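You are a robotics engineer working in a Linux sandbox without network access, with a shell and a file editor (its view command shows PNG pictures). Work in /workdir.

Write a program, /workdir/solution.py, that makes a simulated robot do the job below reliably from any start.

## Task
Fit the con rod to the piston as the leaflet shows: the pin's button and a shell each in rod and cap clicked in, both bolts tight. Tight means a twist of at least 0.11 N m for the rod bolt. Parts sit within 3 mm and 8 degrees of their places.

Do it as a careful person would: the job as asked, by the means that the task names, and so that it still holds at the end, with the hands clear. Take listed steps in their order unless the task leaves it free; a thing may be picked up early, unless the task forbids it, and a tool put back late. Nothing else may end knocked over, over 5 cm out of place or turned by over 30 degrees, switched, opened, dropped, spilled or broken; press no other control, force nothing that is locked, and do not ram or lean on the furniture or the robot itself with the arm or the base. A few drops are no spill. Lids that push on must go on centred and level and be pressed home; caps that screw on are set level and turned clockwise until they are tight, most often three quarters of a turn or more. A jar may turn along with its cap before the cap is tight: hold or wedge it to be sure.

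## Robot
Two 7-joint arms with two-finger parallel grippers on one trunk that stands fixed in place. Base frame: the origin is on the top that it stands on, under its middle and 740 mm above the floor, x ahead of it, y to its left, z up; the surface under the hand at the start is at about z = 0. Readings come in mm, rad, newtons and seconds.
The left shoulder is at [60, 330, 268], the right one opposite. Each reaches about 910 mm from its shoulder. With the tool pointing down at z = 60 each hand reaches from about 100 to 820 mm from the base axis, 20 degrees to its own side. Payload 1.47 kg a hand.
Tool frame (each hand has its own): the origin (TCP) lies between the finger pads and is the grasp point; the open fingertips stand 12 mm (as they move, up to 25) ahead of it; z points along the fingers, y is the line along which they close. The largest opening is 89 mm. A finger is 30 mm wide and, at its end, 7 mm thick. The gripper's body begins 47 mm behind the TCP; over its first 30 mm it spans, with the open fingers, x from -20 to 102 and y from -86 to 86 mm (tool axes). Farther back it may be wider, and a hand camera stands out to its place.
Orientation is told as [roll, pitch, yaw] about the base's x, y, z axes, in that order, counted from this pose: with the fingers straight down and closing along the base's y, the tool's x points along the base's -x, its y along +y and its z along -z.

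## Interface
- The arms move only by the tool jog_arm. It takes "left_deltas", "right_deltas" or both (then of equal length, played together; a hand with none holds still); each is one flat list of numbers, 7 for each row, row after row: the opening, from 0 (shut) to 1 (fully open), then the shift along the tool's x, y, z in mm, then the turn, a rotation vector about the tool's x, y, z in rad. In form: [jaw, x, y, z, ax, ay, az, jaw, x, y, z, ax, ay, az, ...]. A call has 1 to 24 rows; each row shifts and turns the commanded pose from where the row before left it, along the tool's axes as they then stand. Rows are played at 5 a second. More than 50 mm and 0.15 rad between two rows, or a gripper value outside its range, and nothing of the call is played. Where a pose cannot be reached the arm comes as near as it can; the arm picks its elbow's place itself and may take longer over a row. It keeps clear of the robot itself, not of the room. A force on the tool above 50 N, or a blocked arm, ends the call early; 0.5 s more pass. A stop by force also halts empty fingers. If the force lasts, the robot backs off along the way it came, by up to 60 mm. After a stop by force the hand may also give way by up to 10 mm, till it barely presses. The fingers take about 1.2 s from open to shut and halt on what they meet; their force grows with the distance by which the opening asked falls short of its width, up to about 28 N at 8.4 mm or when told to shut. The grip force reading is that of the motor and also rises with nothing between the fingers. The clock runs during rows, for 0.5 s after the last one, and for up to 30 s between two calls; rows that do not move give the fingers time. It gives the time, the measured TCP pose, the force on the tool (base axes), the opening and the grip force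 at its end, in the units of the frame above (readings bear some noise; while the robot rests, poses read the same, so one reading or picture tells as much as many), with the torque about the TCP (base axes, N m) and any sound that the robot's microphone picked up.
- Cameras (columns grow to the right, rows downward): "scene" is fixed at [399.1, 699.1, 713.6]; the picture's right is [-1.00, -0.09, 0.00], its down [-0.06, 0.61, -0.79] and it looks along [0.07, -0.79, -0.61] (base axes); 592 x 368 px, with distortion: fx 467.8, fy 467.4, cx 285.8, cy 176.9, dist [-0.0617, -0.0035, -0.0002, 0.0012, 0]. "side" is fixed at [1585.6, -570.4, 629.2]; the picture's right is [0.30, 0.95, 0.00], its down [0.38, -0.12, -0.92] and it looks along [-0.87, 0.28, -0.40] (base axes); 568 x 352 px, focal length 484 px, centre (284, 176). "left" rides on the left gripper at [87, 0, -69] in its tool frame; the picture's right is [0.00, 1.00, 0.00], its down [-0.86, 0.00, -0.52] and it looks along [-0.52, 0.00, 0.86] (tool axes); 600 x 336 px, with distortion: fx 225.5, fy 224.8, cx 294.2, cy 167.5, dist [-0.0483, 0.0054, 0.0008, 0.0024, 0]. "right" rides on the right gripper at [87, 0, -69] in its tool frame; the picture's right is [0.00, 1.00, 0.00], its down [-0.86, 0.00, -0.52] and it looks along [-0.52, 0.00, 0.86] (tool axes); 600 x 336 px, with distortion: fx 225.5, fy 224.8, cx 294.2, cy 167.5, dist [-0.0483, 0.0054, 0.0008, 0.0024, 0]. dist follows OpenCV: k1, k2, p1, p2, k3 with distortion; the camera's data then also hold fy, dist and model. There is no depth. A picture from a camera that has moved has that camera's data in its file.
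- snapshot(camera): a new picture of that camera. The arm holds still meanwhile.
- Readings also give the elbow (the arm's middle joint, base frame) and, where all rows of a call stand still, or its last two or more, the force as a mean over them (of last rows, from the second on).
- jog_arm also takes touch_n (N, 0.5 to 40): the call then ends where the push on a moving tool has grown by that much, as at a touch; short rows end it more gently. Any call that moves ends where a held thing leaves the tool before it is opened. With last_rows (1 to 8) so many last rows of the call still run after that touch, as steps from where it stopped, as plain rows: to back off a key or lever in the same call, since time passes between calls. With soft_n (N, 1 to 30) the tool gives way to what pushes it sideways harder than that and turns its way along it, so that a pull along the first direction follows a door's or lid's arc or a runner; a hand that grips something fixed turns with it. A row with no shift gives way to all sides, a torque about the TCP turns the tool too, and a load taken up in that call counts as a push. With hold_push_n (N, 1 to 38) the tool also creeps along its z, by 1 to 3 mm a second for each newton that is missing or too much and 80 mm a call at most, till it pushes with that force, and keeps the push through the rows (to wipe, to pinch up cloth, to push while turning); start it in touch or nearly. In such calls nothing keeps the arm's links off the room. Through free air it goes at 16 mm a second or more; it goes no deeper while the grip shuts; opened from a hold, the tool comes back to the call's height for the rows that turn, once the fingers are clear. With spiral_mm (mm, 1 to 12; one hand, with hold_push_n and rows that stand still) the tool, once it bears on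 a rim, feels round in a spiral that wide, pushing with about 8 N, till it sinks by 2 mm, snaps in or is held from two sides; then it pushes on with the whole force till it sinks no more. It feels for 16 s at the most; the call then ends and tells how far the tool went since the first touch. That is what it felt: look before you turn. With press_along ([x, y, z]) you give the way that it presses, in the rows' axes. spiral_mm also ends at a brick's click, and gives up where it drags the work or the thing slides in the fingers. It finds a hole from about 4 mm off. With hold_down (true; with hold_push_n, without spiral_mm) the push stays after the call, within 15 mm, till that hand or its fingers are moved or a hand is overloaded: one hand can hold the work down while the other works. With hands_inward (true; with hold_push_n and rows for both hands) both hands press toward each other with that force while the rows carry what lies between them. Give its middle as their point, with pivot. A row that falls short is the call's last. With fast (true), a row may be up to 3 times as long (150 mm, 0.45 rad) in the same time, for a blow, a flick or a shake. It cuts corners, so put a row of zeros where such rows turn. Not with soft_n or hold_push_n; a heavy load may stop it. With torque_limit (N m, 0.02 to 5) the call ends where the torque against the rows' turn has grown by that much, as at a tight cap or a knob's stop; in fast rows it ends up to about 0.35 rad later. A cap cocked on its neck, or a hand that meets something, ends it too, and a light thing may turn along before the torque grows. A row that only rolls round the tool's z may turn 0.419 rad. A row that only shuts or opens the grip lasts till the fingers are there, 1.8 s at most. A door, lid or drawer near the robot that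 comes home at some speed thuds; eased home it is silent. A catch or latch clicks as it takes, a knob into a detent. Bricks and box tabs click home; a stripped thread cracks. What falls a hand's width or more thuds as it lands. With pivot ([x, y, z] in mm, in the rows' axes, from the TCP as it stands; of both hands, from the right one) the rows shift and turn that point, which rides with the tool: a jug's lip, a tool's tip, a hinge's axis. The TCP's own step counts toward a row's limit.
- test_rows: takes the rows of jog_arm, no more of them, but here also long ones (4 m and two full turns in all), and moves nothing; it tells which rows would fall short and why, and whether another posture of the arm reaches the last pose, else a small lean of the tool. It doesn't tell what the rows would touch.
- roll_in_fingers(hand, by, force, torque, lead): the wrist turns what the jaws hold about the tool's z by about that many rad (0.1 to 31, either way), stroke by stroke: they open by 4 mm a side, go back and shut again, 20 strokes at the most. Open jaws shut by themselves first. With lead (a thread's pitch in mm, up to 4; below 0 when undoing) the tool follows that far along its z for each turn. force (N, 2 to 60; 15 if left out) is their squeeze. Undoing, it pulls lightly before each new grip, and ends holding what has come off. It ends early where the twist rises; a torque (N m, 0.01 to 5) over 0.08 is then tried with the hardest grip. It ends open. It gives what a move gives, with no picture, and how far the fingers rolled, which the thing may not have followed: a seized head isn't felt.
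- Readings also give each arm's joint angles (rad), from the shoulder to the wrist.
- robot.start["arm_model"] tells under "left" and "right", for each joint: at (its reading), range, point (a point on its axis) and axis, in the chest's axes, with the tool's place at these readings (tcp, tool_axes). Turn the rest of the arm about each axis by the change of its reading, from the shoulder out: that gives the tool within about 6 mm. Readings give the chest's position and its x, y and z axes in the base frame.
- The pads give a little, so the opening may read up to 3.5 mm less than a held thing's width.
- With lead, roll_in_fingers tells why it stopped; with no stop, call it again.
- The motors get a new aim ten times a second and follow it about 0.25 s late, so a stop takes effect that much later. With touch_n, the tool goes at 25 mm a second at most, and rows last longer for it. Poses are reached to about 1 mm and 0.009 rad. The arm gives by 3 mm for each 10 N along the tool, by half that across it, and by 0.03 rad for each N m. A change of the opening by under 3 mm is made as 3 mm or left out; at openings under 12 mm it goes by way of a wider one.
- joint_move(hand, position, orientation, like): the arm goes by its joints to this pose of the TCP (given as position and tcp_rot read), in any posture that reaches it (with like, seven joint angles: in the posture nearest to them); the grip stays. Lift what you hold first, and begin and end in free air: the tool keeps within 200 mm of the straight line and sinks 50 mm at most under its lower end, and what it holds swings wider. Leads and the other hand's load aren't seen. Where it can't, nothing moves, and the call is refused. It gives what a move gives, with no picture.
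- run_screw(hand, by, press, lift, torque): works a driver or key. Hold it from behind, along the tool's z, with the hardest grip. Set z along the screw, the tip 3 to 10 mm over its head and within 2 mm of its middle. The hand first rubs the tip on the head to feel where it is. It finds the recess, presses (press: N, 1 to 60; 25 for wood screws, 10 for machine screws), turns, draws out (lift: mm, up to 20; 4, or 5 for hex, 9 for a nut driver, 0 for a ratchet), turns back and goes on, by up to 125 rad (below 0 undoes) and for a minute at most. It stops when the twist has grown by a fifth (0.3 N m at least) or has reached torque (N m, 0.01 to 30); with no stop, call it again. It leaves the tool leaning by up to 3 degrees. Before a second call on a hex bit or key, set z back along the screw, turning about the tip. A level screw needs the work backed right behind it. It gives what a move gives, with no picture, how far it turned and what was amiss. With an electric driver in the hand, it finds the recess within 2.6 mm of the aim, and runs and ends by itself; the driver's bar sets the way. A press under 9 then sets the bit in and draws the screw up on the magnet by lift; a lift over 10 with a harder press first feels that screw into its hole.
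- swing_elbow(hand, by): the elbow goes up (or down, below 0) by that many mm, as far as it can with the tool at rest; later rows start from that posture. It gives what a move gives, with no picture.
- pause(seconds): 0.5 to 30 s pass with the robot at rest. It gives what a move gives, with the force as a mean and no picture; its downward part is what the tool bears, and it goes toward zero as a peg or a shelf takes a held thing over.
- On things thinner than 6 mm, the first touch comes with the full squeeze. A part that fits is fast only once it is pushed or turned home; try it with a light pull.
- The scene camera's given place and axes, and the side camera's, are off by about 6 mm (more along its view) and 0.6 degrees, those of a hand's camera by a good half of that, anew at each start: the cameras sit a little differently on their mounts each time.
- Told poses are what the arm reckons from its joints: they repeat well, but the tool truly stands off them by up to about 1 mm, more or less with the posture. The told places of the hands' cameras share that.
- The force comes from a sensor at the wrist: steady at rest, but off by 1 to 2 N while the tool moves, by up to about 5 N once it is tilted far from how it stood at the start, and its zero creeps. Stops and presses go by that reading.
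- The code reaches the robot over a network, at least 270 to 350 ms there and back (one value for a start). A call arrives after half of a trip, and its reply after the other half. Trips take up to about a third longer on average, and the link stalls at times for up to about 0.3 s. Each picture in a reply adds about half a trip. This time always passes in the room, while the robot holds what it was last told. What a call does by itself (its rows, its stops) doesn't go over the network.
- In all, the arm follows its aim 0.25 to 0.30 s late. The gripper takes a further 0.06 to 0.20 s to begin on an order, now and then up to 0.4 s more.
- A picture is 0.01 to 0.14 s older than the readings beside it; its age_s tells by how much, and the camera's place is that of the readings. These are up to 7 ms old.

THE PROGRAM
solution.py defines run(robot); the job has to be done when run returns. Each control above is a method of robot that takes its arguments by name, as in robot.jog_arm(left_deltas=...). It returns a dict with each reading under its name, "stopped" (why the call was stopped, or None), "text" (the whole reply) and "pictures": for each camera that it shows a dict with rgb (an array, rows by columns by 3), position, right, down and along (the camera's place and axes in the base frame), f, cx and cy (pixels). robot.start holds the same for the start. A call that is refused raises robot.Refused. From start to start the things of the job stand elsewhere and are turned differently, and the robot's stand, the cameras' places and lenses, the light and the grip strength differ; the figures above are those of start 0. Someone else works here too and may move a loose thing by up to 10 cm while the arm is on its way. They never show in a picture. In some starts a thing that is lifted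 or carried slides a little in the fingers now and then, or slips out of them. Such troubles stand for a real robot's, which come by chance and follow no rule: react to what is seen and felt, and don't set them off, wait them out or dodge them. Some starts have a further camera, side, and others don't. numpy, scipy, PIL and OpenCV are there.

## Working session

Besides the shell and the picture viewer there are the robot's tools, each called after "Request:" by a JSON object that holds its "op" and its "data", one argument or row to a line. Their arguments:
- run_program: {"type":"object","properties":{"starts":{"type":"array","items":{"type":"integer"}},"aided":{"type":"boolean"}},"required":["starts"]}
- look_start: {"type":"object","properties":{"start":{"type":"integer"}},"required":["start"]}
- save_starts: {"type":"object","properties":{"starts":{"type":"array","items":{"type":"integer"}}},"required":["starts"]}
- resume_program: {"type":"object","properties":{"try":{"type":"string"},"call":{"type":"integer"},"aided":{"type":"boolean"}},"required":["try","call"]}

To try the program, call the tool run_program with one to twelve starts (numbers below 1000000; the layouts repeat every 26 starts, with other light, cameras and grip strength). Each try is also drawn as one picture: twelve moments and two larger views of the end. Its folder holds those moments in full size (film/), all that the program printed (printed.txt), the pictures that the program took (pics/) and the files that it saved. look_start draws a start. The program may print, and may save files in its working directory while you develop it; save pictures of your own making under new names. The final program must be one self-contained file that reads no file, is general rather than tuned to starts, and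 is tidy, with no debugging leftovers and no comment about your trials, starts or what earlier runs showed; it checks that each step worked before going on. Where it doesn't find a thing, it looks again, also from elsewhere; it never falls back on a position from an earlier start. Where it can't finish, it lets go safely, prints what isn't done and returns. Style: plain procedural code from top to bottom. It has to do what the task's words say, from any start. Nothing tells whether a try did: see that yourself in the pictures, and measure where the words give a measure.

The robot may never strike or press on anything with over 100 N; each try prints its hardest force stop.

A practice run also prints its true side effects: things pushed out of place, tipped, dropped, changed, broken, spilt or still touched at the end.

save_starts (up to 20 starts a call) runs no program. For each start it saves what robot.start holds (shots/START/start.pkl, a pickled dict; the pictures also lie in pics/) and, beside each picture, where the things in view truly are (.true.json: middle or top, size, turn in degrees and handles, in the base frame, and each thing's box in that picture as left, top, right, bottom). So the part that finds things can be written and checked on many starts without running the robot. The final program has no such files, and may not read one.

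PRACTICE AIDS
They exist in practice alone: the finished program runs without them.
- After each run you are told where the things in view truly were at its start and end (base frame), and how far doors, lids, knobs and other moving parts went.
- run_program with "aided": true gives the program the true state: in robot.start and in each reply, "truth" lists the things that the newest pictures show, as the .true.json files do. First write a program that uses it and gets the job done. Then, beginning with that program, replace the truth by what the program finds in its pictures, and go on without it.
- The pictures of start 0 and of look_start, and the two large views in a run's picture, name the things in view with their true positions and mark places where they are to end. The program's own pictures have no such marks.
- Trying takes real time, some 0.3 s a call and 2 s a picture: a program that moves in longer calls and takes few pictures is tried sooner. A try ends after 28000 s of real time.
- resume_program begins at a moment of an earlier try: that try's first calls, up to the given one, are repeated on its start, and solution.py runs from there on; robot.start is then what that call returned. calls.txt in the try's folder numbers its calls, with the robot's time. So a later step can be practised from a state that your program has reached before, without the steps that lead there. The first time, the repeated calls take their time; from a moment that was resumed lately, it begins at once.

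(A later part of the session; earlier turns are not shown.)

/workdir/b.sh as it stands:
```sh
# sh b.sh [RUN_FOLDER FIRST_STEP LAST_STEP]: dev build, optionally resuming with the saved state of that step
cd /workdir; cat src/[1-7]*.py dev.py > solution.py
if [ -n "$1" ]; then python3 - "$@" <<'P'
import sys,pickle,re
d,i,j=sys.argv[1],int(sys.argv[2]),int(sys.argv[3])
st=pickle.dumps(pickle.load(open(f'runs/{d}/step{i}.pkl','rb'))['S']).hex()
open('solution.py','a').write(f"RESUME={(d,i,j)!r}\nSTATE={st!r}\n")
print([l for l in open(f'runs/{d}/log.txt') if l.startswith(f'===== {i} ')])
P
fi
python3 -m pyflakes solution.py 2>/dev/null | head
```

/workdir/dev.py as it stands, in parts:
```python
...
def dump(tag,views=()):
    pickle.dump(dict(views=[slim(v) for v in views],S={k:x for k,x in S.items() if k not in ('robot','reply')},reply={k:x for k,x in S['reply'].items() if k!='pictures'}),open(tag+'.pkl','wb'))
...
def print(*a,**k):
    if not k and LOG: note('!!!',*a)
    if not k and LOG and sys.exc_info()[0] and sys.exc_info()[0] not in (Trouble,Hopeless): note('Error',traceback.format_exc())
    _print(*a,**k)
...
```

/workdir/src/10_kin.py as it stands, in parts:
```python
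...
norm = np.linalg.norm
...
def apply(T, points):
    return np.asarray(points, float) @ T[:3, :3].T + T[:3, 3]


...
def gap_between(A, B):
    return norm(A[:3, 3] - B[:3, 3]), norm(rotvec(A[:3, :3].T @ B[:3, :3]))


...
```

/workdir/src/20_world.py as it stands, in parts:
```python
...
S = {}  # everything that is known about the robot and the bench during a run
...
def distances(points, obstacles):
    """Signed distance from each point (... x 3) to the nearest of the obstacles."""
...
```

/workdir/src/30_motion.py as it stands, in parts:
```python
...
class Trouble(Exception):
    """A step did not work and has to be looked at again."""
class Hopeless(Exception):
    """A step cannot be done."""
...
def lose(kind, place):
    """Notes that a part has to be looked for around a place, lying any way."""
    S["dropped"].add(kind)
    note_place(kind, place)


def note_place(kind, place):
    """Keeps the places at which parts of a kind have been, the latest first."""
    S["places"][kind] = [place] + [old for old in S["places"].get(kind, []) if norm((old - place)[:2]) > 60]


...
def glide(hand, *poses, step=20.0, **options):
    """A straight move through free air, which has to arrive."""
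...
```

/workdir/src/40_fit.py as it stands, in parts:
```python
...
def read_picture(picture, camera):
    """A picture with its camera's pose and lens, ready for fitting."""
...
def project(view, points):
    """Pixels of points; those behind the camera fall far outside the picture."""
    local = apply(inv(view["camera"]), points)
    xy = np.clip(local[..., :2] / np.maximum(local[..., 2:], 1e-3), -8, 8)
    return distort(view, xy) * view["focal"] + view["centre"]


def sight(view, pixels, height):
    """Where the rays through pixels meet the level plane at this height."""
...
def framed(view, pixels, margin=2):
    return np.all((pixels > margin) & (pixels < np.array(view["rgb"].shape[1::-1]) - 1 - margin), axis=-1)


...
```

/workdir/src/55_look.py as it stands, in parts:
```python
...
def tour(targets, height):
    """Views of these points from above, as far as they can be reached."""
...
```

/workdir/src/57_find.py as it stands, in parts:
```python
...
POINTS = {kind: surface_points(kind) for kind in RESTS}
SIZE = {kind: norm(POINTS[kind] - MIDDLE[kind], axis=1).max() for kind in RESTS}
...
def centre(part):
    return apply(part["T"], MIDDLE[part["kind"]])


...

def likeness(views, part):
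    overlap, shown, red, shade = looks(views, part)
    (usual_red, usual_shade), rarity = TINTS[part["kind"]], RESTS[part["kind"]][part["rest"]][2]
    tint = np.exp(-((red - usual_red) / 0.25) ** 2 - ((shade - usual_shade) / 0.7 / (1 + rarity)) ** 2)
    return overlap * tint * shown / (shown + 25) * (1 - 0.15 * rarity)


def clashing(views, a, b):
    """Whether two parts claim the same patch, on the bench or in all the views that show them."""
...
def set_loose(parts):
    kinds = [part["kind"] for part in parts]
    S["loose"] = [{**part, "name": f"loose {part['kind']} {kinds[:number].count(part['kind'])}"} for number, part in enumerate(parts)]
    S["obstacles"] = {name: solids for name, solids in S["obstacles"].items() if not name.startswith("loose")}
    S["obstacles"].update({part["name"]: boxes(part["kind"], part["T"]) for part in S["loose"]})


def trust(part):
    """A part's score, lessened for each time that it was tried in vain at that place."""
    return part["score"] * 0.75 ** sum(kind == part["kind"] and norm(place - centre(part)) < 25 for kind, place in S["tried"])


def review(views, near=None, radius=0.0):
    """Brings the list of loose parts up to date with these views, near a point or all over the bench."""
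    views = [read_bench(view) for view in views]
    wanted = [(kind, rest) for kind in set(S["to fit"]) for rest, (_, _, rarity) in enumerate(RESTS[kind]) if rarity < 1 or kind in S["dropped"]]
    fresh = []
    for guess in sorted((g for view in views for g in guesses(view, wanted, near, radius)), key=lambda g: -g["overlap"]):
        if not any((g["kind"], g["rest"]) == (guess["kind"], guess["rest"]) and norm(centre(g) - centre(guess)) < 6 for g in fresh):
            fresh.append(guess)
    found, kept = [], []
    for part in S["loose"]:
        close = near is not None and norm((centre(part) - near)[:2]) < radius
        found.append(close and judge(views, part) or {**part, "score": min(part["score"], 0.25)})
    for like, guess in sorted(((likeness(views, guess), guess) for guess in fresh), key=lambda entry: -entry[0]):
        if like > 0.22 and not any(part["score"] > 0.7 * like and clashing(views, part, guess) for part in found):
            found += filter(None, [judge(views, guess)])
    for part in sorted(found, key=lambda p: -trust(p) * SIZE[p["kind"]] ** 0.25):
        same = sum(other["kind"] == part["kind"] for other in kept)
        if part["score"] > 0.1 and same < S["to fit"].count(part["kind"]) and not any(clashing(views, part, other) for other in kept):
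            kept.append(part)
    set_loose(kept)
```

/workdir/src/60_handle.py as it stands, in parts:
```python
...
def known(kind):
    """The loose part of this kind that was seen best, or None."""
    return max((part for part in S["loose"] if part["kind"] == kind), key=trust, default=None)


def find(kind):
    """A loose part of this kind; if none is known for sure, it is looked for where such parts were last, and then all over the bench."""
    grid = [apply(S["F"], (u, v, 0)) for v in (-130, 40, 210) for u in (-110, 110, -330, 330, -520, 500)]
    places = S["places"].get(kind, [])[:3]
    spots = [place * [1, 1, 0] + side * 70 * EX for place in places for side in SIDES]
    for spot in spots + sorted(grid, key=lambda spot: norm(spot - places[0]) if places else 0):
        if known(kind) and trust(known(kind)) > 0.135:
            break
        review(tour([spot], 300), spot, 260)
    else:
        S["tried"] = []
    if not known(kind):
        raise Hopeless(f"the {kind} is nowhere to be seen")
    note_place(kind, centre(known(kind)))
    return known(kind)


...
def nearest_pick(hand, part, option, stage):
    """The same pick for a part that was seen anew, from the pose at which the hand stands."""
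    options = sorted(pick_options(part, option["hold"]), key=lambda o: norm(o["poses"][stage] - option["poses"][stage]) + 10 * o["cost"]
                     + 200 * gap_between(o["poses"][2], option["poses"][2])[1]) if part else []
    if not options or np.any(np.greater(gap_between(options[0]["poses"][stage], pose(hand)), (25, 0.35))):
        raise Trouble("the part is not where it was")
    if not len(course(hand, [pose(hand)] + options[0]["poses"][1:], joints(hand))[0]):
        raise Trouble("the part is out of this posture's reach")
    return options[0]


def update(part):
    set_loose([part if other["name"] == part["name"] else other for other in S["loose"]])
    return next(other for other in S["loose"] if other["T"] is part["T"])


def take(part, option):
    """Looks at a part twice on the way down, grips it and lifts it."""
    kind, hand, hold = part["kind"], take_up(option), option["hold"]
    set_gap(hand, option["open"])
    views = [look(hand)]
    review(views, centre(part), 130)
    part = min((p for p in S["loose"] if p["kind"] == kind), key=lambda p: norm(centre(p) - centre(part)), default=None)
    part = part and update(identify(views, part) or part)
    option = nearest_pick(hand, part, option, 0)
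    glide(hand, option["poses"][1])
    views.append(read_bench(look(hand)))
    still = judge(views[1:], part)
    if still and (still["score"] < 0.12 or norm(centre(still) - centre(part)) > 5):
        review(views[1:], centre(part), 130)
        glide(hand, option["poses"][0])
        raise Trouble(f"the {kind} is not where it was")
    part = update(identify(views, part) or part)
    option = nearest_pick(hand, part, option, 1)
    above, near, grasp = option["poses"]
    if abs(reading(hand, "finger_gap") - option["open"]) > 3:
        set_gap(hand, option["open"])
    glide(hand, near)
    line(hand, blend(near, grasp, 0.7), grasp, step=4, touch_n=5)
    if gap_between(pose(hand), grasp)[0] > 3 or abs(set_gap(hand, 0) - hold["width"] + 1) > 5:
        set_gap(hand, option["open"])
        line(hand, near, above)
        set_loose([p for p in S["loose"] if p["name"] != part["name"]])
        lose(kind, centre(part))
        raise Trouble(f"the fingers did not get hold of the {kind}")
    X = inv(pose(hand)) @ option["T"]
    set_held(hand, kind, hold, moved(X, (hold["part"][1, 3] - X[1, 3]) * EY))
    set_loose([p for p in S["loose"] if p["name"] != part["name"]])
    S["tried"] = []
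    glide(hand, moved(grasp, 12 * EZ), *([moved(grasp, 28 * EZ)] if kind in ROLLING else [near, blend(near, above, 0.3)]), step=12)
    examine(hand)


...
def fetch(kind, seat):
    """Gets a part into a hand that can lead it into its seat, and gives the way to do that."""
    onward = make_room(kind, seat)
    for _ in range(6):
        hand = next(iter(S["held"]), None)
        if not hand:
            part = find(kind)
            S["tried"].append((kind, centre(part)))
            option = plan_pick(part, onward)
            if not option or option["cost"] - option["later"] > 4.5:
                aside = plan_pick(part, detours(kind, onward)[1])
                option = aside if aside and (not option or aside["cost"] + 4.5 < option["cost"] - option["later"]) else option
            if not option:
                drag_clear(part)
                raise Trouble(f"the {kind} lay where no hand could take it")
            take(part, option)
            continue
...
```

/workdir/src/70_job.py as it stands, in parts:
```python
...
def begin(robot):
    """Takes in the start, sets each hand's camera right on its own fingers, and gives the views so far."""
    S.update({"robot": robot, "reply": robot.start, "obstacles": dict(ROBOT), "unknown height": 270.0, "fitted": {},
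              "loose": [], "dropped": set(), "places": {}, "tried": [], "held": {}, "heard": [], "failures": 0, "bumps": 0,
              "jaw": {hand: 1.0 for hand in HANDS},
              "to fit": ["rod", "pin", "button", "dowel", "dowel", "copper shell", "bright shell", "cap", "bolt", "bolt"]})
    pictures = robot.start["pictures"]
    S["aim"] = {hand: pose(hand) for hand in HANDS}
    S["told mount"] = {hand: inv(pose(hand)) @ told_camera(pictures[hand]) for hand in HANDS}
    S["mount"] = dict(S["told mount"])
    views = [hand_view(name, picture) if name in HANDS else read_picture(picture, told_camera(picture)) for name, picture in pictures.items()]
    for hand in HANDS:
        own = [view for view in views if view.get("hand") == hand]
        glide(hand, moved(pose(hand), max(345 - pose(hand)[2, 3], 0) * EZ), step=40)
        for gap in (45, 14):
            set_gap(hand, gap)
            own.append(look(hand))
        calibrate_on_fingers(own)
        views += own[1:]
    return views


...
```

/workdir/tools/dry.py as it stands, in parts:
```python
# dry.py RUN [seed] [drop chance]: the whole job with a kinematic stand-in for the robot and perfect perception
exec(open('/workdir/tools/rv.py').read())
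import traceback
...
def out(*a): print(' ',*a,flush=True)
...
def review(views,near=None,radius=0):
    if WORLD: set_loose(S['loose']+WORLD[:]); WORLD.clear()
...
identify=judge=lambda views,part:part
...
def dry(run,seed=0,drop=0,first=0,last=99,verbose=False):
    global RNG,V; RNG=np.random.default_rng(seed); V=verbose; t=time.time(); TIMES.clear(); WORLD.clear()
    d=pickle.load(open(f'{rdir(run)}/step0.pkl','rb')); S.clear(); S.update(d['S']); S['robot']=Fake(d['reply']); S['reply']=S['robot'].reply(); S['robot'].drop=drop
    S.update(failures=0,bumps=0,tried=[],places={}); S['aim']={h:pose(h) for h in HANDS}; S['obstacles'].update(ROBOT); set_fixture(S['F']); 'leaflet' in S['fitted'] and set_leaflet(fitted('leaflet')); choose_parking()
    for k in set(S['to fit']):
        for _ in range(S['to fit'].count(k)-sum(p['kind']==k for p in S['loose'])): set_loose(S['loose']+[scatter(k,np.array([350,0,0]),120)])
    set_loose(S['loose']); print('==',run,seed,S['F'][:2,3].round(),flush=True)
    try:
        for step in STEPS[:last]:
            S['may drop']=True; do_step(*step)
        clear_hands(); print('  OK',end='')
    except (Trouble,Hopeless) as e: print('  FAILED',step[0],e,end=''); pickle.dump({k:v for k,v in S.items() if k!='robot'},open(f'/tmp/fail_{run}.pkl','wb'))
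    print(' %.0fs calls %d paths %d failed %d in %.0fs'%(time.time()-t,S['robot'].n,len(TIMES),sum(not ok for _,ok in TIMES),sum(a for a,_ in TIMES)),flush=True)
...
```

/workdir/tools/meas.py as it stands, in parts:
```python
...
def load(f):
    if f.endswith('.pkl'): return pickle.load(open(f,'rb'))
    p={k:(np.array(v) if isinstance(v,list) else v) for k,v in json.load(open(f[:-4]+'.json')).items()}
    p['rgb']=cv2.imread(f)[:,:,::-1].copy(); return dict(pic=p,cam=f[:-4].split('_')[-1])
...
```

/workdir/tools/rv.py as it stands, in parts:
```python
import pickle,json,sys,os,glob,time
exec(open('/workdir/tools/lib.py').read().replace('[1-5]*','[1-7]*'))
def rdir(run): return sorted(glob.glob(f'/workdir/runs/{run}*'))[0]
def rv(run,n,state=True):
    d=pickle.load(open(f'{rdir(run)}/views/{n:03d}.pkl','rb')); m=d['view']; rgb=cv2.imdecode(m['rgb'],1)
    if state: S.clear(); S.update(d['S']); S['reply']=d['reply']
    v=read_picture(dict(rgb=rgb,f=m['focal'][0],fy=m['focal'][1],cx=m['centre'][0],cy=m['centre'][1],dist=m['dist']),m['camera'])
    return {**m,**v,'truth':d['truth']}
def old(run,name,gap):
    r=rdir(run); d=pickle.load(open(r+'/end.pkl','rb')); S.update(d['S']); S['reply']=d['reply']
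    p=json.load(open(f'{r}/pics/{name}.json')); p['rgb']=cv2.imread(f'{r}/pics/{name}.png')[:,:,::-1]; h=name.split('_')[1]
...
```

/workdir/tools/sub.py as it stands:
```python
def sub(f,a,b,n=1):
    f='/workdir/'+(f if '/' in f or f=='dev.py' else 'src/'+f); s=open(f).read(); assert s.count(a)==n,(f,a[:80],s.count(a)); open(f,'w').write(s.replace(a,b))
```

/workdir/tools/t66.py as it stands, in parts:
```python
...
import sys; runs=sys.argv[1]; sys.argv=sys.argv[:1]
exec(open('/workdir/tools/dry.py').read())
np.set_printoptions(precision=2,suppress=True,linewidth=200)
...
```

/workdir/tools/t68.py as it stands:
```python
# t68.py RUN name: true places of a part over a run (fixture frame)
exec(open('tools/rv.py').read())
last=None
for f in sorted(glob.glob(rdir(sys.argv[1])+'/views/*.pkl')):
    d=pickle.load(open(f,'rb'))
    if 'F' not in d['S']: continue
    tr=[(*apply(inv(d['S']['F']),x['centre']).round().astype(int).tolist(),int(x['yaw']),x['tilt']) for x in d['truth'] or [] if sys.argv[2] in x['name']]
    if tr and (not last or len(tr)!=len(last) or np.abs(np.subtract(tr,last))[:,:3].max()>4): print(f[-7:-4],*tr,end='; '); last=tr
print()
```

View /workdir/v/t.png

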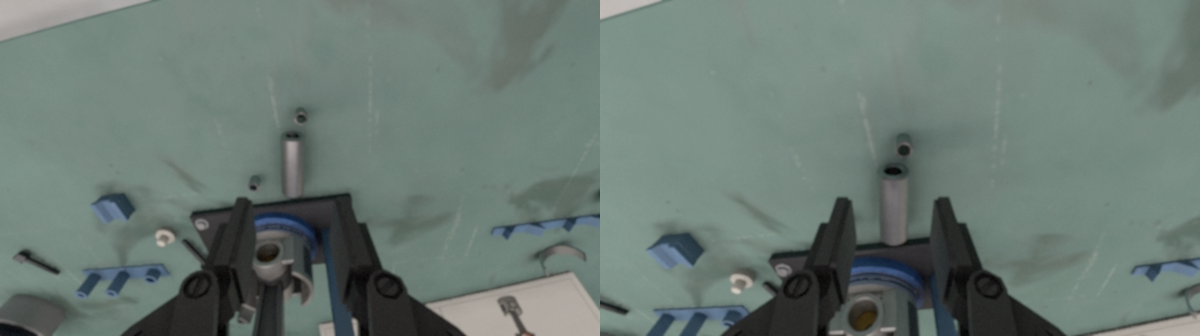

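```bash
cd /workdir && cat > /tmp/e2.py <<'E'
exec(open('tools/sub.py').read())
sub('60_handle.py','''            part = find(kind)
            S["tried"].append((kind, centre(part)))
''','''            part = find(kind)
''')
sub('60_handle.py','''    for spot in spots + sorted(grid, key=lambda spot: norm(spot - places[0]) if places else 0):
        if known(kind) and trust(known(kind)) > 0.135:
            break
        review(tour([spot], 300), spot, 260)
    else:
        S["tried"] = []
    if not known(kind):
        raise Hopeless(f"the {kind} is nowhere to be seen")
    note_place(kind, centre(known(kind)))
    return known(kind)
''','''    for height in (300, 240):
        for spot in spots + sorted(grid, key=lambda spot: norm(spot - places[0]) if places else 0):
            if known(kind) and trust(known(kind)) > 0.135:
                break
            review(tour([spot], height), spot, 260)
        else:
            S["misses"] = []
        if known(kind):
            note_place(kind, centre(known(kind)))
            return known(kind)
        S["dropped"].add(kind)
    raise Hopeless(f"the {kind} is nowhere to be seen")


def miss(part):
    """Notes that a part was not to be had where it had been seen."""
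    S["misses"].append((part["kind"], centre(part)))
''')
sub('60_handle.py','''    part = min((p for p in S["loose"] if p["kind"] == kind), key=lambda p: norm(centre(p) - centre(part)), default=None)
    part = part and update(identify(views, part) or part)
    option = nearest_pick(hand, part, option, 0)
''','''    seen = min((p for p in S["loose"] if p["kind"] == kind), key=lambda p: norm(centre(p) - centre(part)), default=None)
    if not seen or norm(centre(seen) - centre(part)) > 30:
        miss(part)
        raise Trouble(f"the {kind} is not where it was")
    part = update(identify(views, seen) or seen)
    option = nearest_pick(hand, part, option, 0)
''')
sub('60_handle.py','''        review(views[1:], centre(part), 130)
        glide(hand, option["poses"][0])
''','''        miss(part)
        review(views[1:], centre(part), 130)
        glide(hand, option["poses"][0])
''')
sub('60_handle.py','''        set_loose([p for p in S["loose"] if p["name"] != part["name"]])
        lose(kind, centre(part))
''','''        set_loose([p for p in S["loose"] if p["name"] != part["name"]])
        miss(part)
        lose(kind, centre(part))
''')
sub('60_handle.py','''        set_loose([p for p in S["loose"] if p["name"] != part["name"]])
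    lose(kind, centre(part))
''','''        set_loose([p for p in S["loose"] if p["name"] != part["name"]])
    miss(part)
    lose(kind, centre(part))
''')
sub('60_handle.py','''gap_between(o["poses"][2], option["poses"][2])[1]) if part else []''','''gap_between(o["poses"][2], option["poses"][2])[1])''')
sub('60_handle.py','''raise Trouble("the part is not where it was")''','''raise Trouble(f"the {part['kind']} lies otherwise than it seemed")''')
sub('60_handle.py','''raise Trouble("the part is out of this posture's reach")''','''raise Trouble(f"the {part['kind']} is out of this posture's reach")''')
sub('60_handle.py','''    S["tried"] = []
    glide''','''    S["misses"] = []
    glide''')
sub('57_find.py','''for kind, place in S["tried"])''','''for kind, place in S["misses"])''')
sub('57_find.py','''lessened for each time that it was tried in vain at that place''','''lessened for each miss at that place''')
sub('70_job.py','''"tried": []''','''"misses": []''')
sub('57_find.py','''def likeness(views, part):
    overlap''','''def floating(part):
    """Whether a pin is meant to lie in its cradle or to lean, with nothing there that could bear it."""
    propped = part["kind"] == "pin" and part["rest"] not in (1, 2)
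    return propped and distances(apply(part["T"], POINTS["pin"][:300]), S["obstacles"]["holders"] + S["obstacles"]["posts"]).min() > 6


def likeness(views, part):
    if floating(part):
        return 0.0
    overlap''')
sub('tools/dry.py','tried=[]','misses=[]')
sub('tools/rv.py',"S['reply']=d['reply']\n    v=read_picture(dict","S['reply']=d['reply']; S.setdefault('misses',[])\n    v=read_picture(dict")
E
python3 /tmp/e2.py; sh b.sh; cat > tools/t76.py <<'E'
# which exponent of SIZE picks the true parts in review?
exec(open('/workdir/tools/rv.py').read())
import re,random
NAMES={'rod':'con rod','pin':'gudgeon pin','button':'pin button','dowel':'ring dowel','copper shell':'copper bearing shell','bright shell':'bright bearing shell','cap':'rod cap','lined cap':'rod cap','bolt':'rod bolt'}
jobs=[]
for f in sorted(glob.glob('/workdir/runs/039*/log.txt')+glob.glob('/workdir/runs/04[0-2]*/log.txt')):
    L=open(f).read().split('\n')
    jobs+=[(f.split('/')[-2],int(a.split()[0])) for a,b in zip(L,L[1:]) if 'snapshot' in a and '# review' in b and int(a.split()[0])>48]
random.Random(1).shuffle(jobs); jobs=jobs[int(sys.argv[1]):700:2]; out=[]
_sorted=sorted; CAP=[]
def sorted(x,key=None,**k):
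    if key and 'trust' in key.__code__.co_names: CAP[:]=x
    return _sorted(x,key=key,**k)
for run,n in jobs:
    try: v=rv(run+'/',n) if 0 else rv(run,n)
    except Exception: continue
    if not rdir(run).endswith(run) or not v['truth']: continue
    near=sight(v,np.array(v['centre']),0); review([v],near,200); F=list(CAP)
    good=[any(t['name']==NAMES[p['kind']] and norm(np.array(t['centre'])-centre(p))<12 for t in v['truth']) for p in F]
    vis=[bool(framed(v,project(v,centre(p)),0)) for p in F]
    C=[[clashing([v],a,b) for b in F] for a in F]
    out.append((run,n,[(p['kind'],p['rest'],p['score'],g,w) for p,g,w in zip(F,good,vis)],C,list(S['to fit'])))
pickle.dump((out,SIZE),open(f'/tmp/t76_{sys.argv[1]}.pkl','wb'))
E
export OMP_NUM_THREADS=1; (timeout 560 python3 tools/t76.py 0 & timeout 560 python3 tools/t76.py 1; wait); ls -la /tmp/t76*
```

```text
-rw-r--r-- 1 agent agent 219855 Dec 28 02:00 /tmp/t76_0.pkl
-rw-r--r-- 1 agent agent 227299 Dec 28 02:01 /tmp/t76_1.pkl
```

```bash
cd /workdir && cat > tools/t77.py <<'E'
import pickle,collections
D=[];
for i in (0,1): o,SIZE=pickle.load(open(f'/tmp/t76_{i}.pkl','rb')); D+=o
print(len(D),{k:round(v) for k,v in SIZE.items()})
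for e in (0,0.15,0.25,0.35,0.5,0.7):
    lost=collections.Counter(); false=0; tot=0
    for run,n,F,C,todo in D:
        kept=[]
        for i in sorted(range(len(F)),key=lambda i:-F[i][2]*SIZE[F[i][0]]**e):
            if F[i][2]>0.1 and sum(F[j][0]==F[i][0] for j in kept)<todo.count(F[i][0]) and not any(C[i][j] for j in kept): kept.append(i)
        for i,f in enumerate(F):
            if f[3] and f[4] and f[2]>0.1 and f[0] in todo:
                tot+=1
                by=[j for j in kept if C[i][j] and j!=i]
                if i not in kept and by and not any(F[j][3] for j in by): lost[f[0][:3]+'<'+F[by[0]][0][:3]]+=1
        false+=sum(F[j][4] and not F[j][3] for j in kept)
    print(e,tot,sum(lost.values()),false,dict(lost))
E
python3 tools/t77.py
```

```text
700 {'rod': 89, 'pin': 33, 'button': 15, 'dowel': 9, 'copper shell': 29, 'bright shell': 29, 'cap': 45, 'lined cap': 45, 'bolt': 31}
0 3479 24 97 {'pin<pin': 3, 'rod<pin': 16, 'pin<dow': 1, 'cap<cap': 2, 'pin<bri': 1, 'bri<pin': 1}
0.15 3479 7 86 {'pin<pin': 3, 'cap<cap': 2, 'pin<bri': 1, 'bri<pin': 1}
0.25 3479 7 84 {'pin<pin': 3, 'cap<cap': 2, 'pin<bri': 1, 'bri<pin': 1}
0.35 3479 7 82 {'pin<pin': 3, 'cap<cap': 2, 'pin<bri': 1, 'bri<pin': 1}
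0.5 3479 11 83 {'pin<pin': 3, 'but<pin': 4, 'cap<cap': 2, 'pin<bri': 1, 'bri<pin': 1}
0.7 3479 11 83 {'pin<pin': 3, 'but<pin': 4, 'cap<cap': 2, 'pin<bri': 1, 'bri<pin': 1}
```

```bash
cd /workdir && sed -i 's/SIZE\[p\["kind"\]\] \*\* 0.25/SIZE[p["kind"]] ** 0.35/' src/57_find.py && python3 tools/t68.py 042_start7 "pin button"; grep -E "#|=====|!!!|TEST" runs/042_start7/log.txt | sed -n '/===== 3/,$p' | sed -E 's/# review.*(but[0-9] [0-9]+).*/R \1/; s/# review.*/R -/; s/; trying again| trying again//; s/!!! the pins button: //; s/tilt.*//; s/ +/ /g; s/# identify button/I/' | cut -c1-100 | tr '\n' ';' | cut -c1-3300
```

```text
015 (40, 112, 10, 3, 0); 049 (33, 113, 10, 3, 0); 130 (34, 114, 38, 3, 1); 141 (-61, 232, 9, 35, 56); 174 (-44, 237, 9, 6, 57); 441 (-41, 251, 9, -75, 56); 466 (-41, 251, 38, -78, 56); 477 (94, 219, 10, 141, 180); 491 (94, 218, 38, 141, 180); 500 (325, -72, 152, 54, 118); 526 (0, -52, 52, -34, 92); 544 (-1, -32, 54, -45, 90); 
===== 3 the pins button call 115 245s; R but0 62; I 0 0.62 [ 348. -311. 9.] [-0. 0. -0.] TRUE [ 0.9 -0.4 1.3] ; I 0 0.63 [ 348. -310. 9.] [0.3 0.2 0. ] TRUE [ 0.7 -0.6 1.3] ; # examine button [ 0.1 -0. 0.1 0. -0. -0. ] TRUE [ 0.5 -0.3 -1. ] ; # take button right [1] 1.6 12s; # fetch right 2.4 [-0.25 -0.75 -0.61] 14s;134 joint r [419.3 -481.7 95.4] f [0.5 -0.2 0.7] g 0.0 TEST DROP dq 0.03;the button has left the fingers; R but0 28; R but2 39; I 2 0.41 [ 332. -462. 9.] [ 0. -0.1 -0. ] TRUE [ 0.4 0.2 -0.4] ;the part is not where it was; # drag_clear button [ 332. -462. 9.] 10s;the button lay where no hand could take it; R but2 27; # drag_clear button [ 336. -463. 9.] 10s;the button lay where no hand could take it; R but1 14; # drag_clear button [ 292. -787. 10.] ;the button lay where no hand could take it; R -; R -; R but0 34;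 R but2 45; I 2 0.46 [ 316. -453. 10.] [0. 0. 0.] TRUE [-0.1 -0.3 -0.6] ;the part is not where it was; R but0 48; I 0 0.49 [ 313. -448. 10.] [ 0.1 -0.1 -0.2] TRUE [ 3.2 -5.4 -0.6] ;the part is not where it was; R but0 32; I 2 0.46 [ 316. -454. 9.] [ 1.6 -3.5 -0.6] TRUE [ 0.5 0.8 -0.4] ;the part is not where it was; R but0 39; R but2 25; R but2 25; R but2 25; R but0 16; R -;the part is not where it was; R -; R -; R but2 35; R but1 11; R but1 11; R but1 11; R but1 11; R but1 10; R but1 10; R but1 10; R but1 10; R but1 10; R but1 10; R but1 10; R but1 10; R but1 10; R but1 10; R but1 10; R but1 10; R but1 10; R but1 10; R but1 10; R but1 10; R but1 10; R -;the part is not where it was; R but0 53; R but0 32; I 2 0.46 [ 315. -454. 9.] [ 0.1 -2.7 -0.5] TRUE [ 1.1 0.5 -0.4] ;the part is not where it was; # drag_clear button [ 315. -454. 9.] 10s;the button lay where no hand could take it; R but0 35; R but2 46; I 2 0.48 [ 304. -462. 9.] [ 0.1 0. -0. ] TRUE [ 0.1 0.7 -0.1] ;the part is not where it was; R but2 38; I 2 0.39 [ 304. -462. 9.] [ 0. 0. -0.] TRUE [-0.2 0.8 -0.1] ; I 2 0.42 [ 305. -461. 8.] [ 0.4 0.7 -0.9] TRUE [-0.6 0.2 0.8] ;469 jog_a r r: 2 [292.6 -439.0 84.2] f [0.8 -0.8 0.3] g 0.0 TEST DROP ;the button has left the fingers; R but0 42; R but1 48; I 1 0.49 [ 230. -343. 11.] [ 0.3 -0. 0.3] TRUE [ 1. -0.1 -0.7] ;the part is not where it was; R but1 47; I 1 0.47 [ 230. -343. 11.] [ 0. -0. 0.] TRUE [ 0.8 0.2 -0.8] ; I 1 0.44 [ 230. -343. 10.] [-0.1 -0.1 -0.6] TRUE [ 0.9 0.4 -0.2] ; # examine button [-0. -0. -0. 0.1 0. -0. ] TRUE [ 1. -0.1 -0. ] ; # take button right [12] 8.0 10s; # examine button [-0. 0. -0. -0. -0. 0.] TRUE [ 1.5 -0.5 -0.6] ; # examine button [ 0.1 -0. 0.1 0. -0.7 0. ] TRUE [-2. 0.2 1.1] ; # hand_over 26s; # fetch left 1.9 [-0.51 -0.51 -0.7 ] 38s; # examine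 button [ 0. 0. 0. -0. -0.3 0. ] TRUE [-1.9 0.4 0.5] ; # refresh [-0.17 -1.33 0.74] pis: [-0.1 0.1 0.0 0.0 0.0 -0.3] rod: [-0.1 -0.4 193.6 -0.6 -0.0 -0.6]; # insert button [ 0. 0. -0.4] 57s; # refresh [-0.45 -0.51 -0.41] pis: [-0.1 0.0 0.0 0.0 0.0 -0.3] rod: [-0.0 -0.3 193.7 -0.5 -0.1 -0.6; # press button 2.1 69s;!!! Stopped: test ends. Not done: setting the piston as it stood the first dowel the second dowel th;===== end 714s;
```

```bash
cd /workdir && sh b.sh; echo "STRESS=1; DROPS=2; STOP=4; SPAN=4; KINDS=['pin','button','rod']" >> solution.py
```

```text
(no output)
```

Request:
{"op": "run_program", "data": {
  "starts": [21,25,1,11,5,18,24],
  "aided": true
}}

```text
start 21: the program ran to its end; ended at 1444 s after 695 calls; force stops 0; side effects: none; picture: runs/043_start21/film.png
truly, at the start (base frame, mm): con rod middle [40.0, 494.0, 12.0], turned -157.0 degrees; gudgeon pin middle [130.0, 71.0, 26.0], turned -90.0 degrees; rod cap middle [324.0, 370.0, 17.0], turned 56.0 degrees; ring dowel middle [342.0, 216.0, 8.0], turned 91.0 degrees; pin button middle [468.0, 114.0, 10.0], turned 16.0 degrees; copper bearing shell middle [242.0, 458.0, 13.0], turned 12.0 degrees; bright bearing shell middle [115.0, 764.0, 13.0], turned -116.0 degrees; rod bolt middle [16.0, 234.0, 6.0], turned -160.0 degrees; rod bolt middle [267.0, 122.0, 6.0], turned 131.0 degrees; slipper piston middle [210.0, 250.0, 45.0], turned -90.0 degrees
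truly, at the end (base frame, mm): con rod middle [210.0, 250.0, 115.0], turned 91.0 degrees; rod cap middle [324.0, 370.0, 17.0], turned 56.0 degrees; ring dowel middle [342.0, 216.0, 8.0], turned 91.0 degrees; pin button middle [242.0, 250.0, 54.0], turned 90.0 degrees; copper bearing shell middle [242.0, 458.0, 13.0], turned 12.0 degrees; bright bearing shell middle [115.0, 764.0, 13.0], turned -116.0 degrees; rod bolt middle [16.0, 234.0, 6.0], turned -160.0 degrees; rod bolt middle [267.0, 122.0, 6.0], turned 131.0 degrees
the rod in the piston: the rod has left the fingers; trying again
the rod in the piston: the rod has left the fingers; trying again
the pin: the pin has left the fingers; trying again
the pin: the pin is not where it was; trying again
the pin: the pin is not where it was; trying again
the pin: the pin lay where no hand could take it; trying again
the pin: the pin is not where it was; trying again
the pin: the pin is not where it was; trying again
the pin: the pin lay where no hand could take it; trying again
the pin: the pin has left the fingers; trying again
the pin's button: the button is not where it was; trying again
the pin's button: the button has left the fingers; trying again
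the pin's button: the button lies otherwise than it seemed; trying again
the pin's button: the button has left the fingers; trying again
Stopped: test ends. Not done: setting the piston as it stood, the first dowel, the second dowel, the shell in the rod, the shell in the cap, the cap on the rod, the first bolt, the second bolt, tightening the first bolt, tightening the second bolt

start 25: the program ran to its end; ended at 705 s after 350 calls; force stops 0; side effects: none; picture: runs/043_start25/film.png
truly, at the start (base frame, mm): con rod middle [712.0, -304.0, 12.0], turned 42.0 degrees; gudgeon pin middle [382.0, -71.0, 26.0], turned 135.0 degrees; rod cap middle [317.0, -314.0, 17.0], turned 159.0 degrees; ring dowel middle [598.0, -183.0, 8.0], turned -88.0 degrees; ring dowel middle [515.0, -188.0, 8.0], turned 166.0 degrees; pin button middle [370.0, -137.0, 10.0], turned -148.0 degrees; copper bearing shell middle [754.0, -541.0, 13.0], turned 171.0 degrees; bright bearing shell middle [652.0, -596.0, 13.0], turned 167.0 degrees; rod bolt middle [358.0, -187.0, 6.0], turned 128.0 degrees; rod bolt middle [180.0, 4.0, 6.0], turned -47.0 degrees; leaflet middle [423.0, -645.0, 133.0], turned 147.0 degrees; slipper piston middle [453.0, -255.0, 45.0], turned 135.0 degrees
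truly, at the end (base frame, mm): con rod middle [452.0, -255.0, 115.0], turned 135.0 degrees; gudgeon pin middle [452.0, -255.0, 53.0], turned 135.0 degrees; rod cap middle [383.0, -362.0, 17.0], turned 158.0 degrees; ring dowel middle [598.0, -183.0, 8.0], turned -88.0 degrees; ring dowel middle [515.0, -188.0, 8.0], turned 166.0 degrees; pin button middle [475.0, -232.0, 54.0], turned -45.0 degrees; copper bearing shell middle [754.0, -541.0, 13.0], turned 171.0 degrees; bright bearing shell middle [652.0, -596.0, 13.0], turned 167.0 degrees; rod bolt middle [358.0, -187.0, 6.0], turned 128.0 degrees; rod bolt middle [180.0, 4.0, 6.0], turned -47.0 degrees; leaflet middle [423.0, -645.0, 133.0], turned 147.0 degrees
the rod in the piston: the rod has left the fingers; trying again
the rod in the piston: the rod has left the fingers; trying again
the rod in the piston: the rod has left the fingers; trying again
the pin: the pin has left the fingers; trying again
the pin: the pin has left the fingers; trying again
the pin's button: the button has left the fingers; trying again
the pin's button: the button has left the fingers; trying again
the pin's button: the button lies otherwise than it seemed; trying again
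Stopped: test ends. Not done: setting the piston as it stood, the first dowel, the second dowel, the shell in the rod, the shell in the cap, the cap on the rod, the first bolt, the second bolt, tightening the first bolt, tightening the second bolt

start 1: the program ran to its end; ended at 1320 s after 646 calls; force stops 0; side effects: none; picture: runs/043_start1/film.png
truly, at the start (base frame, mm): con rod middle [628.0, -359.0, 12.0], turned 35.0 degrees; gudgeon pin middle [382.0, -71.0, 26.0], turned 135.0 degrees; rod cap middle [497.0, -486.0, 17.0], turned -173.0 degrees; ring dowel middle [520.0, -72.0, 8.0], turned 145.0 degrees; ring dowel middle [331.0, -118.0, 8.0], turned -25.0 degrees; pin button middle [428.0, -384.0, 10.0], turned 86.0 degrees; copper bearing shell middle [695.0, -688.0, 13.0], turned -157.0 degrees; bright bearing shell middle [641.0, -179.0, 13.0], turned -3.0 degrees; rod bolt middle [408.0, 50.0, 6.0], turned 0.0 degrees; rod bolt middle [512.0, -163.0, 6.0], turned 74.0 degrees; leaflet middle [347.0, -629.0, 133.0], turned 129.0 degrees; slipper piston middle [453.0, -255.0, 45.0], turned 135.0 degrees
truly, at the end (base frame, mm): con rod middle [452.0, -255.0, 115.0], turned -45.0 degrees; gudgeon pin middle [482.0, -116.0, 12.0], turned -41.0 degrees; rod cap middle [497.0, -486.0, 17.0], turned -173.0 degrees; ring dowel middle [520.0, -72.0, 8.0], turned 145.0 degrees; ring dowel middle [331.0, -118.0, 8.0], turned -25.0 degrees; pin button middle [428.0, -384.0, 10.0], turned 86.0 degrees; copper bearing shell middle [695.0, -688.0, 13.0], turned -157.0 degrees; bright bearing shell middle [641.0, -179.0, 13.0], turned -3.0 degrees; rod bolt middle [408.0, 50.0, 6.0], turned 0.0 degrees; rod bolt middle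 [512.0, -163.0, 6.0], turned 74.0 degrees; leaflet middle [347.0, -629.0, 133.0], turned 129.0 degrees
the rod in the piston: the rod has left the fingers; trying again
the rod in the piston: the rod has left the fingers; trying again
the rod in the piston: the rod has left the fingers; trying again
the pin: the pin has left the fingers; trying again
the pin: the pin lay where no hand could take it; trying again
the pin: the pin lay where no hand could take it; trying again
the pin: the pin is not where it was; trying again
the pin: the pin lies otherwise than it seemed; trying again
the pin: the pin is not where it was; trying again
the pin: the pin is not where it was; trying again
the pin: the pin is not where it was; trying again
the pin: the pin lay where no hand could take it; trying again
the pin: the pin lay where no hand could take it; trying again
the pin: the pin lay where no hand could take it; trying again
the pin: the pin lay where no hand could take it; trying again
the pin: the pin lay where no hand could take it; trying again
the pin: the pin is not where it was; trying again
the pin: the pin lay where no hand could take it; trying again
the pin: the pin lay where no hand could take it; trying again
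the pin: the pin lay where no hand could take it; trying again
the pin: the pin lay where no hand could take it; trying again
the pin: the pin lay where no hand could take it; trying again
the pin: the pin lay where no hand could take it; trying again
Stopped: it failed too often. Not done: the pin, the pin's button, setting the piston as it stood, the first dowel, the second dowel, the shell in the rod, the shell in the cap, the cap on the rod, the first bolt, the second bolt, tightening the first bolt, tightening the second bolt

start 11: the program ran to its end; ended at 803 s after 389 calls; force stops 0; side effects: none; picture: runs/043_start11/film.png
truly, at the start (base frame, mm): con rod middle [163.0, -22.0, 12.0], turned 177.0 degrees; gudgeon pin middle [130.0, -429.0, 26.0], turned -90.0 degrees; rod cap middle [316.0, -219.0, 17.0], turned 109.0 degrees; ring dowel middle [27.0, -530.0, 8.0], turned -118.0 degrees; ring dowel middle [191.0, -606.0, 8.0], turned -100.0 degrees; pin button middle [286.0, -645.0, 10.0], turned 150.0 degrees; copper bearing shell middle [297.0, 17.0, 13.0], turned 23.0 degrees; bright bearing shell middle [219.0, 105.0, 13.0], turned -79.0 degrees; rod bolt middle [321.0, -406.0, 6.0], turned 91.0 degrees; rod bolt middle [410.0, -397.0, 6.0], turned 71.0 degrees; leaflet middle [532.0, -86.0, 133.0], turned -110.0 degrees; slipper piston middle [210.0, -250.0, 45.0], turned -90.0 degrees
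truly, at the end (base frame, mm): con rod middle [209.0, -250.0, 115.0], turned 90.0 degrees; gudgeon pin middle [209.0, -250.0, 54.0], turned 90.0 degrees; rod cap middle [316.0, -219.0, 17.0], turned 109.0 degrees; ring dowel middle [27.0, -530.0, 8.0], turned -118.0 degrees; ring dowel middle [191.0, -606.0, 8.0], turned -100.0 degrees; pin button middle [242.0, -250.0, 54.0], turned -90.0 degrees; copper bearing shell middle [297.0, 17.0, 13.0], turned 23.0 degrees; bright bearing shell middle [219.0, 105.0, 13.0], turned -79.0 degrees; rod bolt middle [321.0, -403.0, 7.0], turned 105.0 degrees; rod bolt middle [410.0, -397.0, 6.0], turned 71.0 degrees
the rod in the piston: the rod has left the fingers; trying again
the rod in the piston: the rod has left the fingers; trying again
the pin: the pin has left the fingers; trying again
the pin: the pin has left the fingers; trying again
the pin's button: the button has left the fingers; trying again
the pin's button: the button lay where no hand could take it; trying again
the pin's button: the button lies otherwise than it seemed; trying again
the pin's button: the button has left the fingers; trying again
the pin's button: the button lies otherwise than it seemed; trying again
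Stopped: test ends. Not done: setting the piston as it stood, the first dowel, the second dowel, the shell in the rod, the shell in the cap, the cap on the rod, the first bolt, the second bolt, tightening the first bolt, tightening the second bolt

start 5: the program ran to its end; ended at 921 s after 443 calls; force stops 0; side effects: none; picture: runs/043_start5/film.png
truly, at the start (base frame, mm): con rod middle [642.0, -225.0, 12.0], turned 45.0 degrees; gudgeon pin middle [312.0, 0.0, 26.0], turned 135.0 degrees; rod cap middle [345.0, -321.0, 17.0], turned 172.0 degrees; ring dowel middle [370.0, -31.0, 8.0], turned 153.0 degrees; ring dowel middle [203.0, 47.0, 8.0], turned 76.0 degrees; pin button middle [272.0, -98.0, 10.0], turned 55.0 degrees; copper bearing shell middle [391.0, -408.0, 13.0], turned 142.0 degrees; bright bearing shell middle [514.0, -89.0, 13.0], turned 100.0 degrees; rod bolt middle [205.0, 130.0, 6.0], turned 89.0 degrees; rod bolt middle [201.0, -157.0, 6.0], turned -97.0 degrees; slipper piston middle [382.0, -184.0, 45.0], turned 135.0 degrees; leaflet middle [398.0, -631.0, 133.0], turned 129.0 degrees
truly, at the end (base frame, mm): con rod middle [381.0, -184.0, 115.0], turned -45.0 degrees; gudgeon pin middle [381.0, -184.0, 53.0], turned 135.0 degrees; rod cap middle [345.0, -321.0, 17.0], turned 172.0 degrees; ring dowel middle [370.0, -31.0, 8.0], turned 153.0 degrees; ring dowel middle [203.0, 47.0, 8.0], turned 76.0 degrees; pin button middle [404.0, -161.0, 54.0], turned 135.0 degrees; copper bearing shell middle [391.0, -408.0, 13.0], turned 142.0 degrees; bright bearing shell middle [514.0, -89.0, 13.0], turned 100.0 degrees; rod bolt middle [205.0, 130.0, 6.0], turned 89.0 degrees; rod bolt middle [201.0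, -157.0, 6.0], turned -97.0 degrees; parts carton middle [-226.0, -170.0, 35.0], turned 132.0 degrees
the rod in the piston: the rod has left the fingers; trying again
the rod in the piston: the rod has left the fingers; trying again
the rod in the piston: the rod has left the fingers; trying again
the pin: the pin has left the fingers; trying again
the pin: the pin has left the fingers; trying again
the pin: the pin lies otherwise than it seemed; trying again
the pin: the pin lies otherwise than it seemed; trying again
the pin: the pin is not where it was; trying again
the pin: the pin is not in its seat; trying again
the pin's button: the button has left the fingers; trying again
the pin's button: the button has left the fingers; trying again
Stopped: test ends. Not done: setting the piston as it stood, the first dowel, the second dowel, the shell in the rod, the shell in the cap, the cap on the rod, the first bolt, the second bolt, tightening the first bolt, tightening the second bolt

start 18: the program ran to its end; ended at 697 s after 341 calls; force stops 0; side effects: none; picture: runs/043_start18/film.png
truly, at the start (base frame, mm): con rod middle [689.0, -272.0, 12.0], turned 56.0 degrees; gudgeon pin middle [382.0, -71.0, 26.0], turned 135.0 degrees; rod cap middle [647.0, -442.0, 17.0], turned 152.0 degrees; ring dowel middle [331.0, -338.0, 8.0], turned 112.0 degrees; ring dowel middle [331.0, -131.0, 8.0], turned -166.0 degrees; pin button middle [555.0, -332.0, 10.0], turned -107.0 degrees; copper bearing shell middle [674.0, -540.0, 17.0], turned 55.0 degrees; bright bearing shell middle [706.0, -599.0, 12.0], turned -174.0 degrees; rod bolt middle [360.0, -196.0, 6.0], turned 172.0 degrees; rod bolt middle [243.0, 30.0, 6.0], turned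 49.0 degrees; leaflet middle [439.0, -657.0, 133.0], turned 139.0 degrees; slipper piston middle [453.0, -255.0, 45.0], turned 135.0 degrees
truly, at the end (base frame, mm): con rod middle [452.0, -254.0, 115.0], turned -45.0 degrees; gudgeon pin middle [452.0, -255.0, 53.0], turned 46.0 degrees; rod cap middle [641.0, -448.0, 17.0], turned 145.0 degrees; ring dowel middle [331.0, -338.0, 8.0], turned 112.0 degrees; ring dowel middle [331.0, -131.0, 8.0], turned -166.0 degrees; pin button middle [475.0, -232.0, 54.0], turned 134.0 degrees; copper bearing shell middle [674.0, -540.0, 17.0], turned 55.0 degrees; bright bearing shell middle [706.0, -599.0, 12.0], turned -174.0 degrees; rod bolt middle [360.0, -196.0, 6.0], turned 172.0 degrees; rod bolt middle [243.0, 30.0, 6.0], turned 49.0 degrees; leaflet middle [411.0, -650.0, 133.0], turned 140.0 degrees
the rod in the piston: the rod has left the fingers; trying again
the rod in the piston: the rod has left the fingers; trying again
the rod in the piston: the right arm was stopped on its way; trying again
the pin: the pin has left the fingers; trying again
the pin: the pin has left the fingers; trying again
the pin's button: the button has left the fingers; trying again
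the pin's button: the button lies otherwise than it seemed; trying again
the pin's button: the button has left the fingers; trying again
Stopped: test ends. Not done: setting the piston as it stood, the first dowel, the second dowel, the shell in the rod, the shell in the cap, the cap on the rod, the first bolt, the second bolt, tightening the first bolt, tightening the second bolt

start 24: the program ran to its end; ended at 920 s after 427 calls; force stops 0; side effects: none; picture: runs/043_start24/film.png
truly, at the start (base frame, mm): con rod middle [612.0, -382.0, 12.0], turned 33.0 degrees; gudgeon pin middle [312.0, -71.0, 26.0], turned 135.0 degrees; rod cap middle [413.0, -439.0, 17.0], turned 136.0 degrees; ring dowel middle [258.0, -222.0, 8.0], turned 17.0 degrees; ring dowel middle [510.0, -241.0, 8.0], turned -98.0 degrees; pin button middle [311.0, -378.0, 10.0], turned -92.0 degrees; copper bearing shell middle [786.0, -611.0, 13.0], turned 47.0 degrees; bright bearing shell middle [615.0, -195.0, 13.0], turned 51.0 degrees; rod bolt middle [27.0, -140.0, 6.0], turned -86.0 degrees; rod bolt middle [317.0, 41.0, 6.0], turned 117.0 degrees; leaflet middle [373.0, -705.0, 133.0], turned 124.0 degrees; slipper piston middle [382.0, -255.0, 45.0], turned 135.0 degrees
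truly, at the end (base frame, mm): con rod middle [382.0, -254.0, 115.0], turned -44.0 degrees; gudgeon pin middle [381.0, -255.0, 53.0], turned 136.0 degrees; rod cap middle [413.0, -439.0, 17.0], turned 136.0 degrees; ring dowel middle [258.0, -222.0, 8.0], turned 17.0 degrees; ring dowel middle [598.0, -282.0, 8.0], turned -115.0 degrees; pin button middle [404.0, -232.0, 54.0], turned -44.0 degrees; copper bearing shell middle [786.0, -611.0, 13.0], turned 47.0 degrees; bright bearing shell middle [615.0, -195.0, 13.0], turned 51.0 degrees; rod bolt middle [27.0, -140.0, 6.0], turned -86.0 degrees; rod bolt middle [317.0, 41.0, 6.0], turned 117.0 degrees; parts carton middle [-226.0, -240.0, 35.0], turned 132.0 degrees
the rod in the piston: the rod has left the fingers; trying again
the rod in the piston: the rod has left the fingers; trying again
the pin: the pin has left the fingers; trying again
the pin: the pin is not where it was; trying again
the pin: the pin lies otherwise than it seemed; trying again
the pin: the pin is not where it was; trying again
the pin: the pin lies otherwise than it seemed; trying again
the pin: the pin has left the fingers; trying again
the pin's button: the button has left the fingers; trying again
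the pin's button: the button lies otherwise than it seemed; trying again
the pin's button: the button lay where no hand could take it; trying again
the pin's button: the button lies otherwise than it seemed; trying again
the pin's button: the button lies otherwise than it seemed; trying again
the pin's button: the button has left the fingers; trying again
Stopped: test ends. Not done: setting the piston as it stood, the first dowel, the second dowel, the shell in the rod, the shell in the cap, the cap on the rod, the first bolt, the second bolt, tightening the first bolt, tightening the second bolt
```

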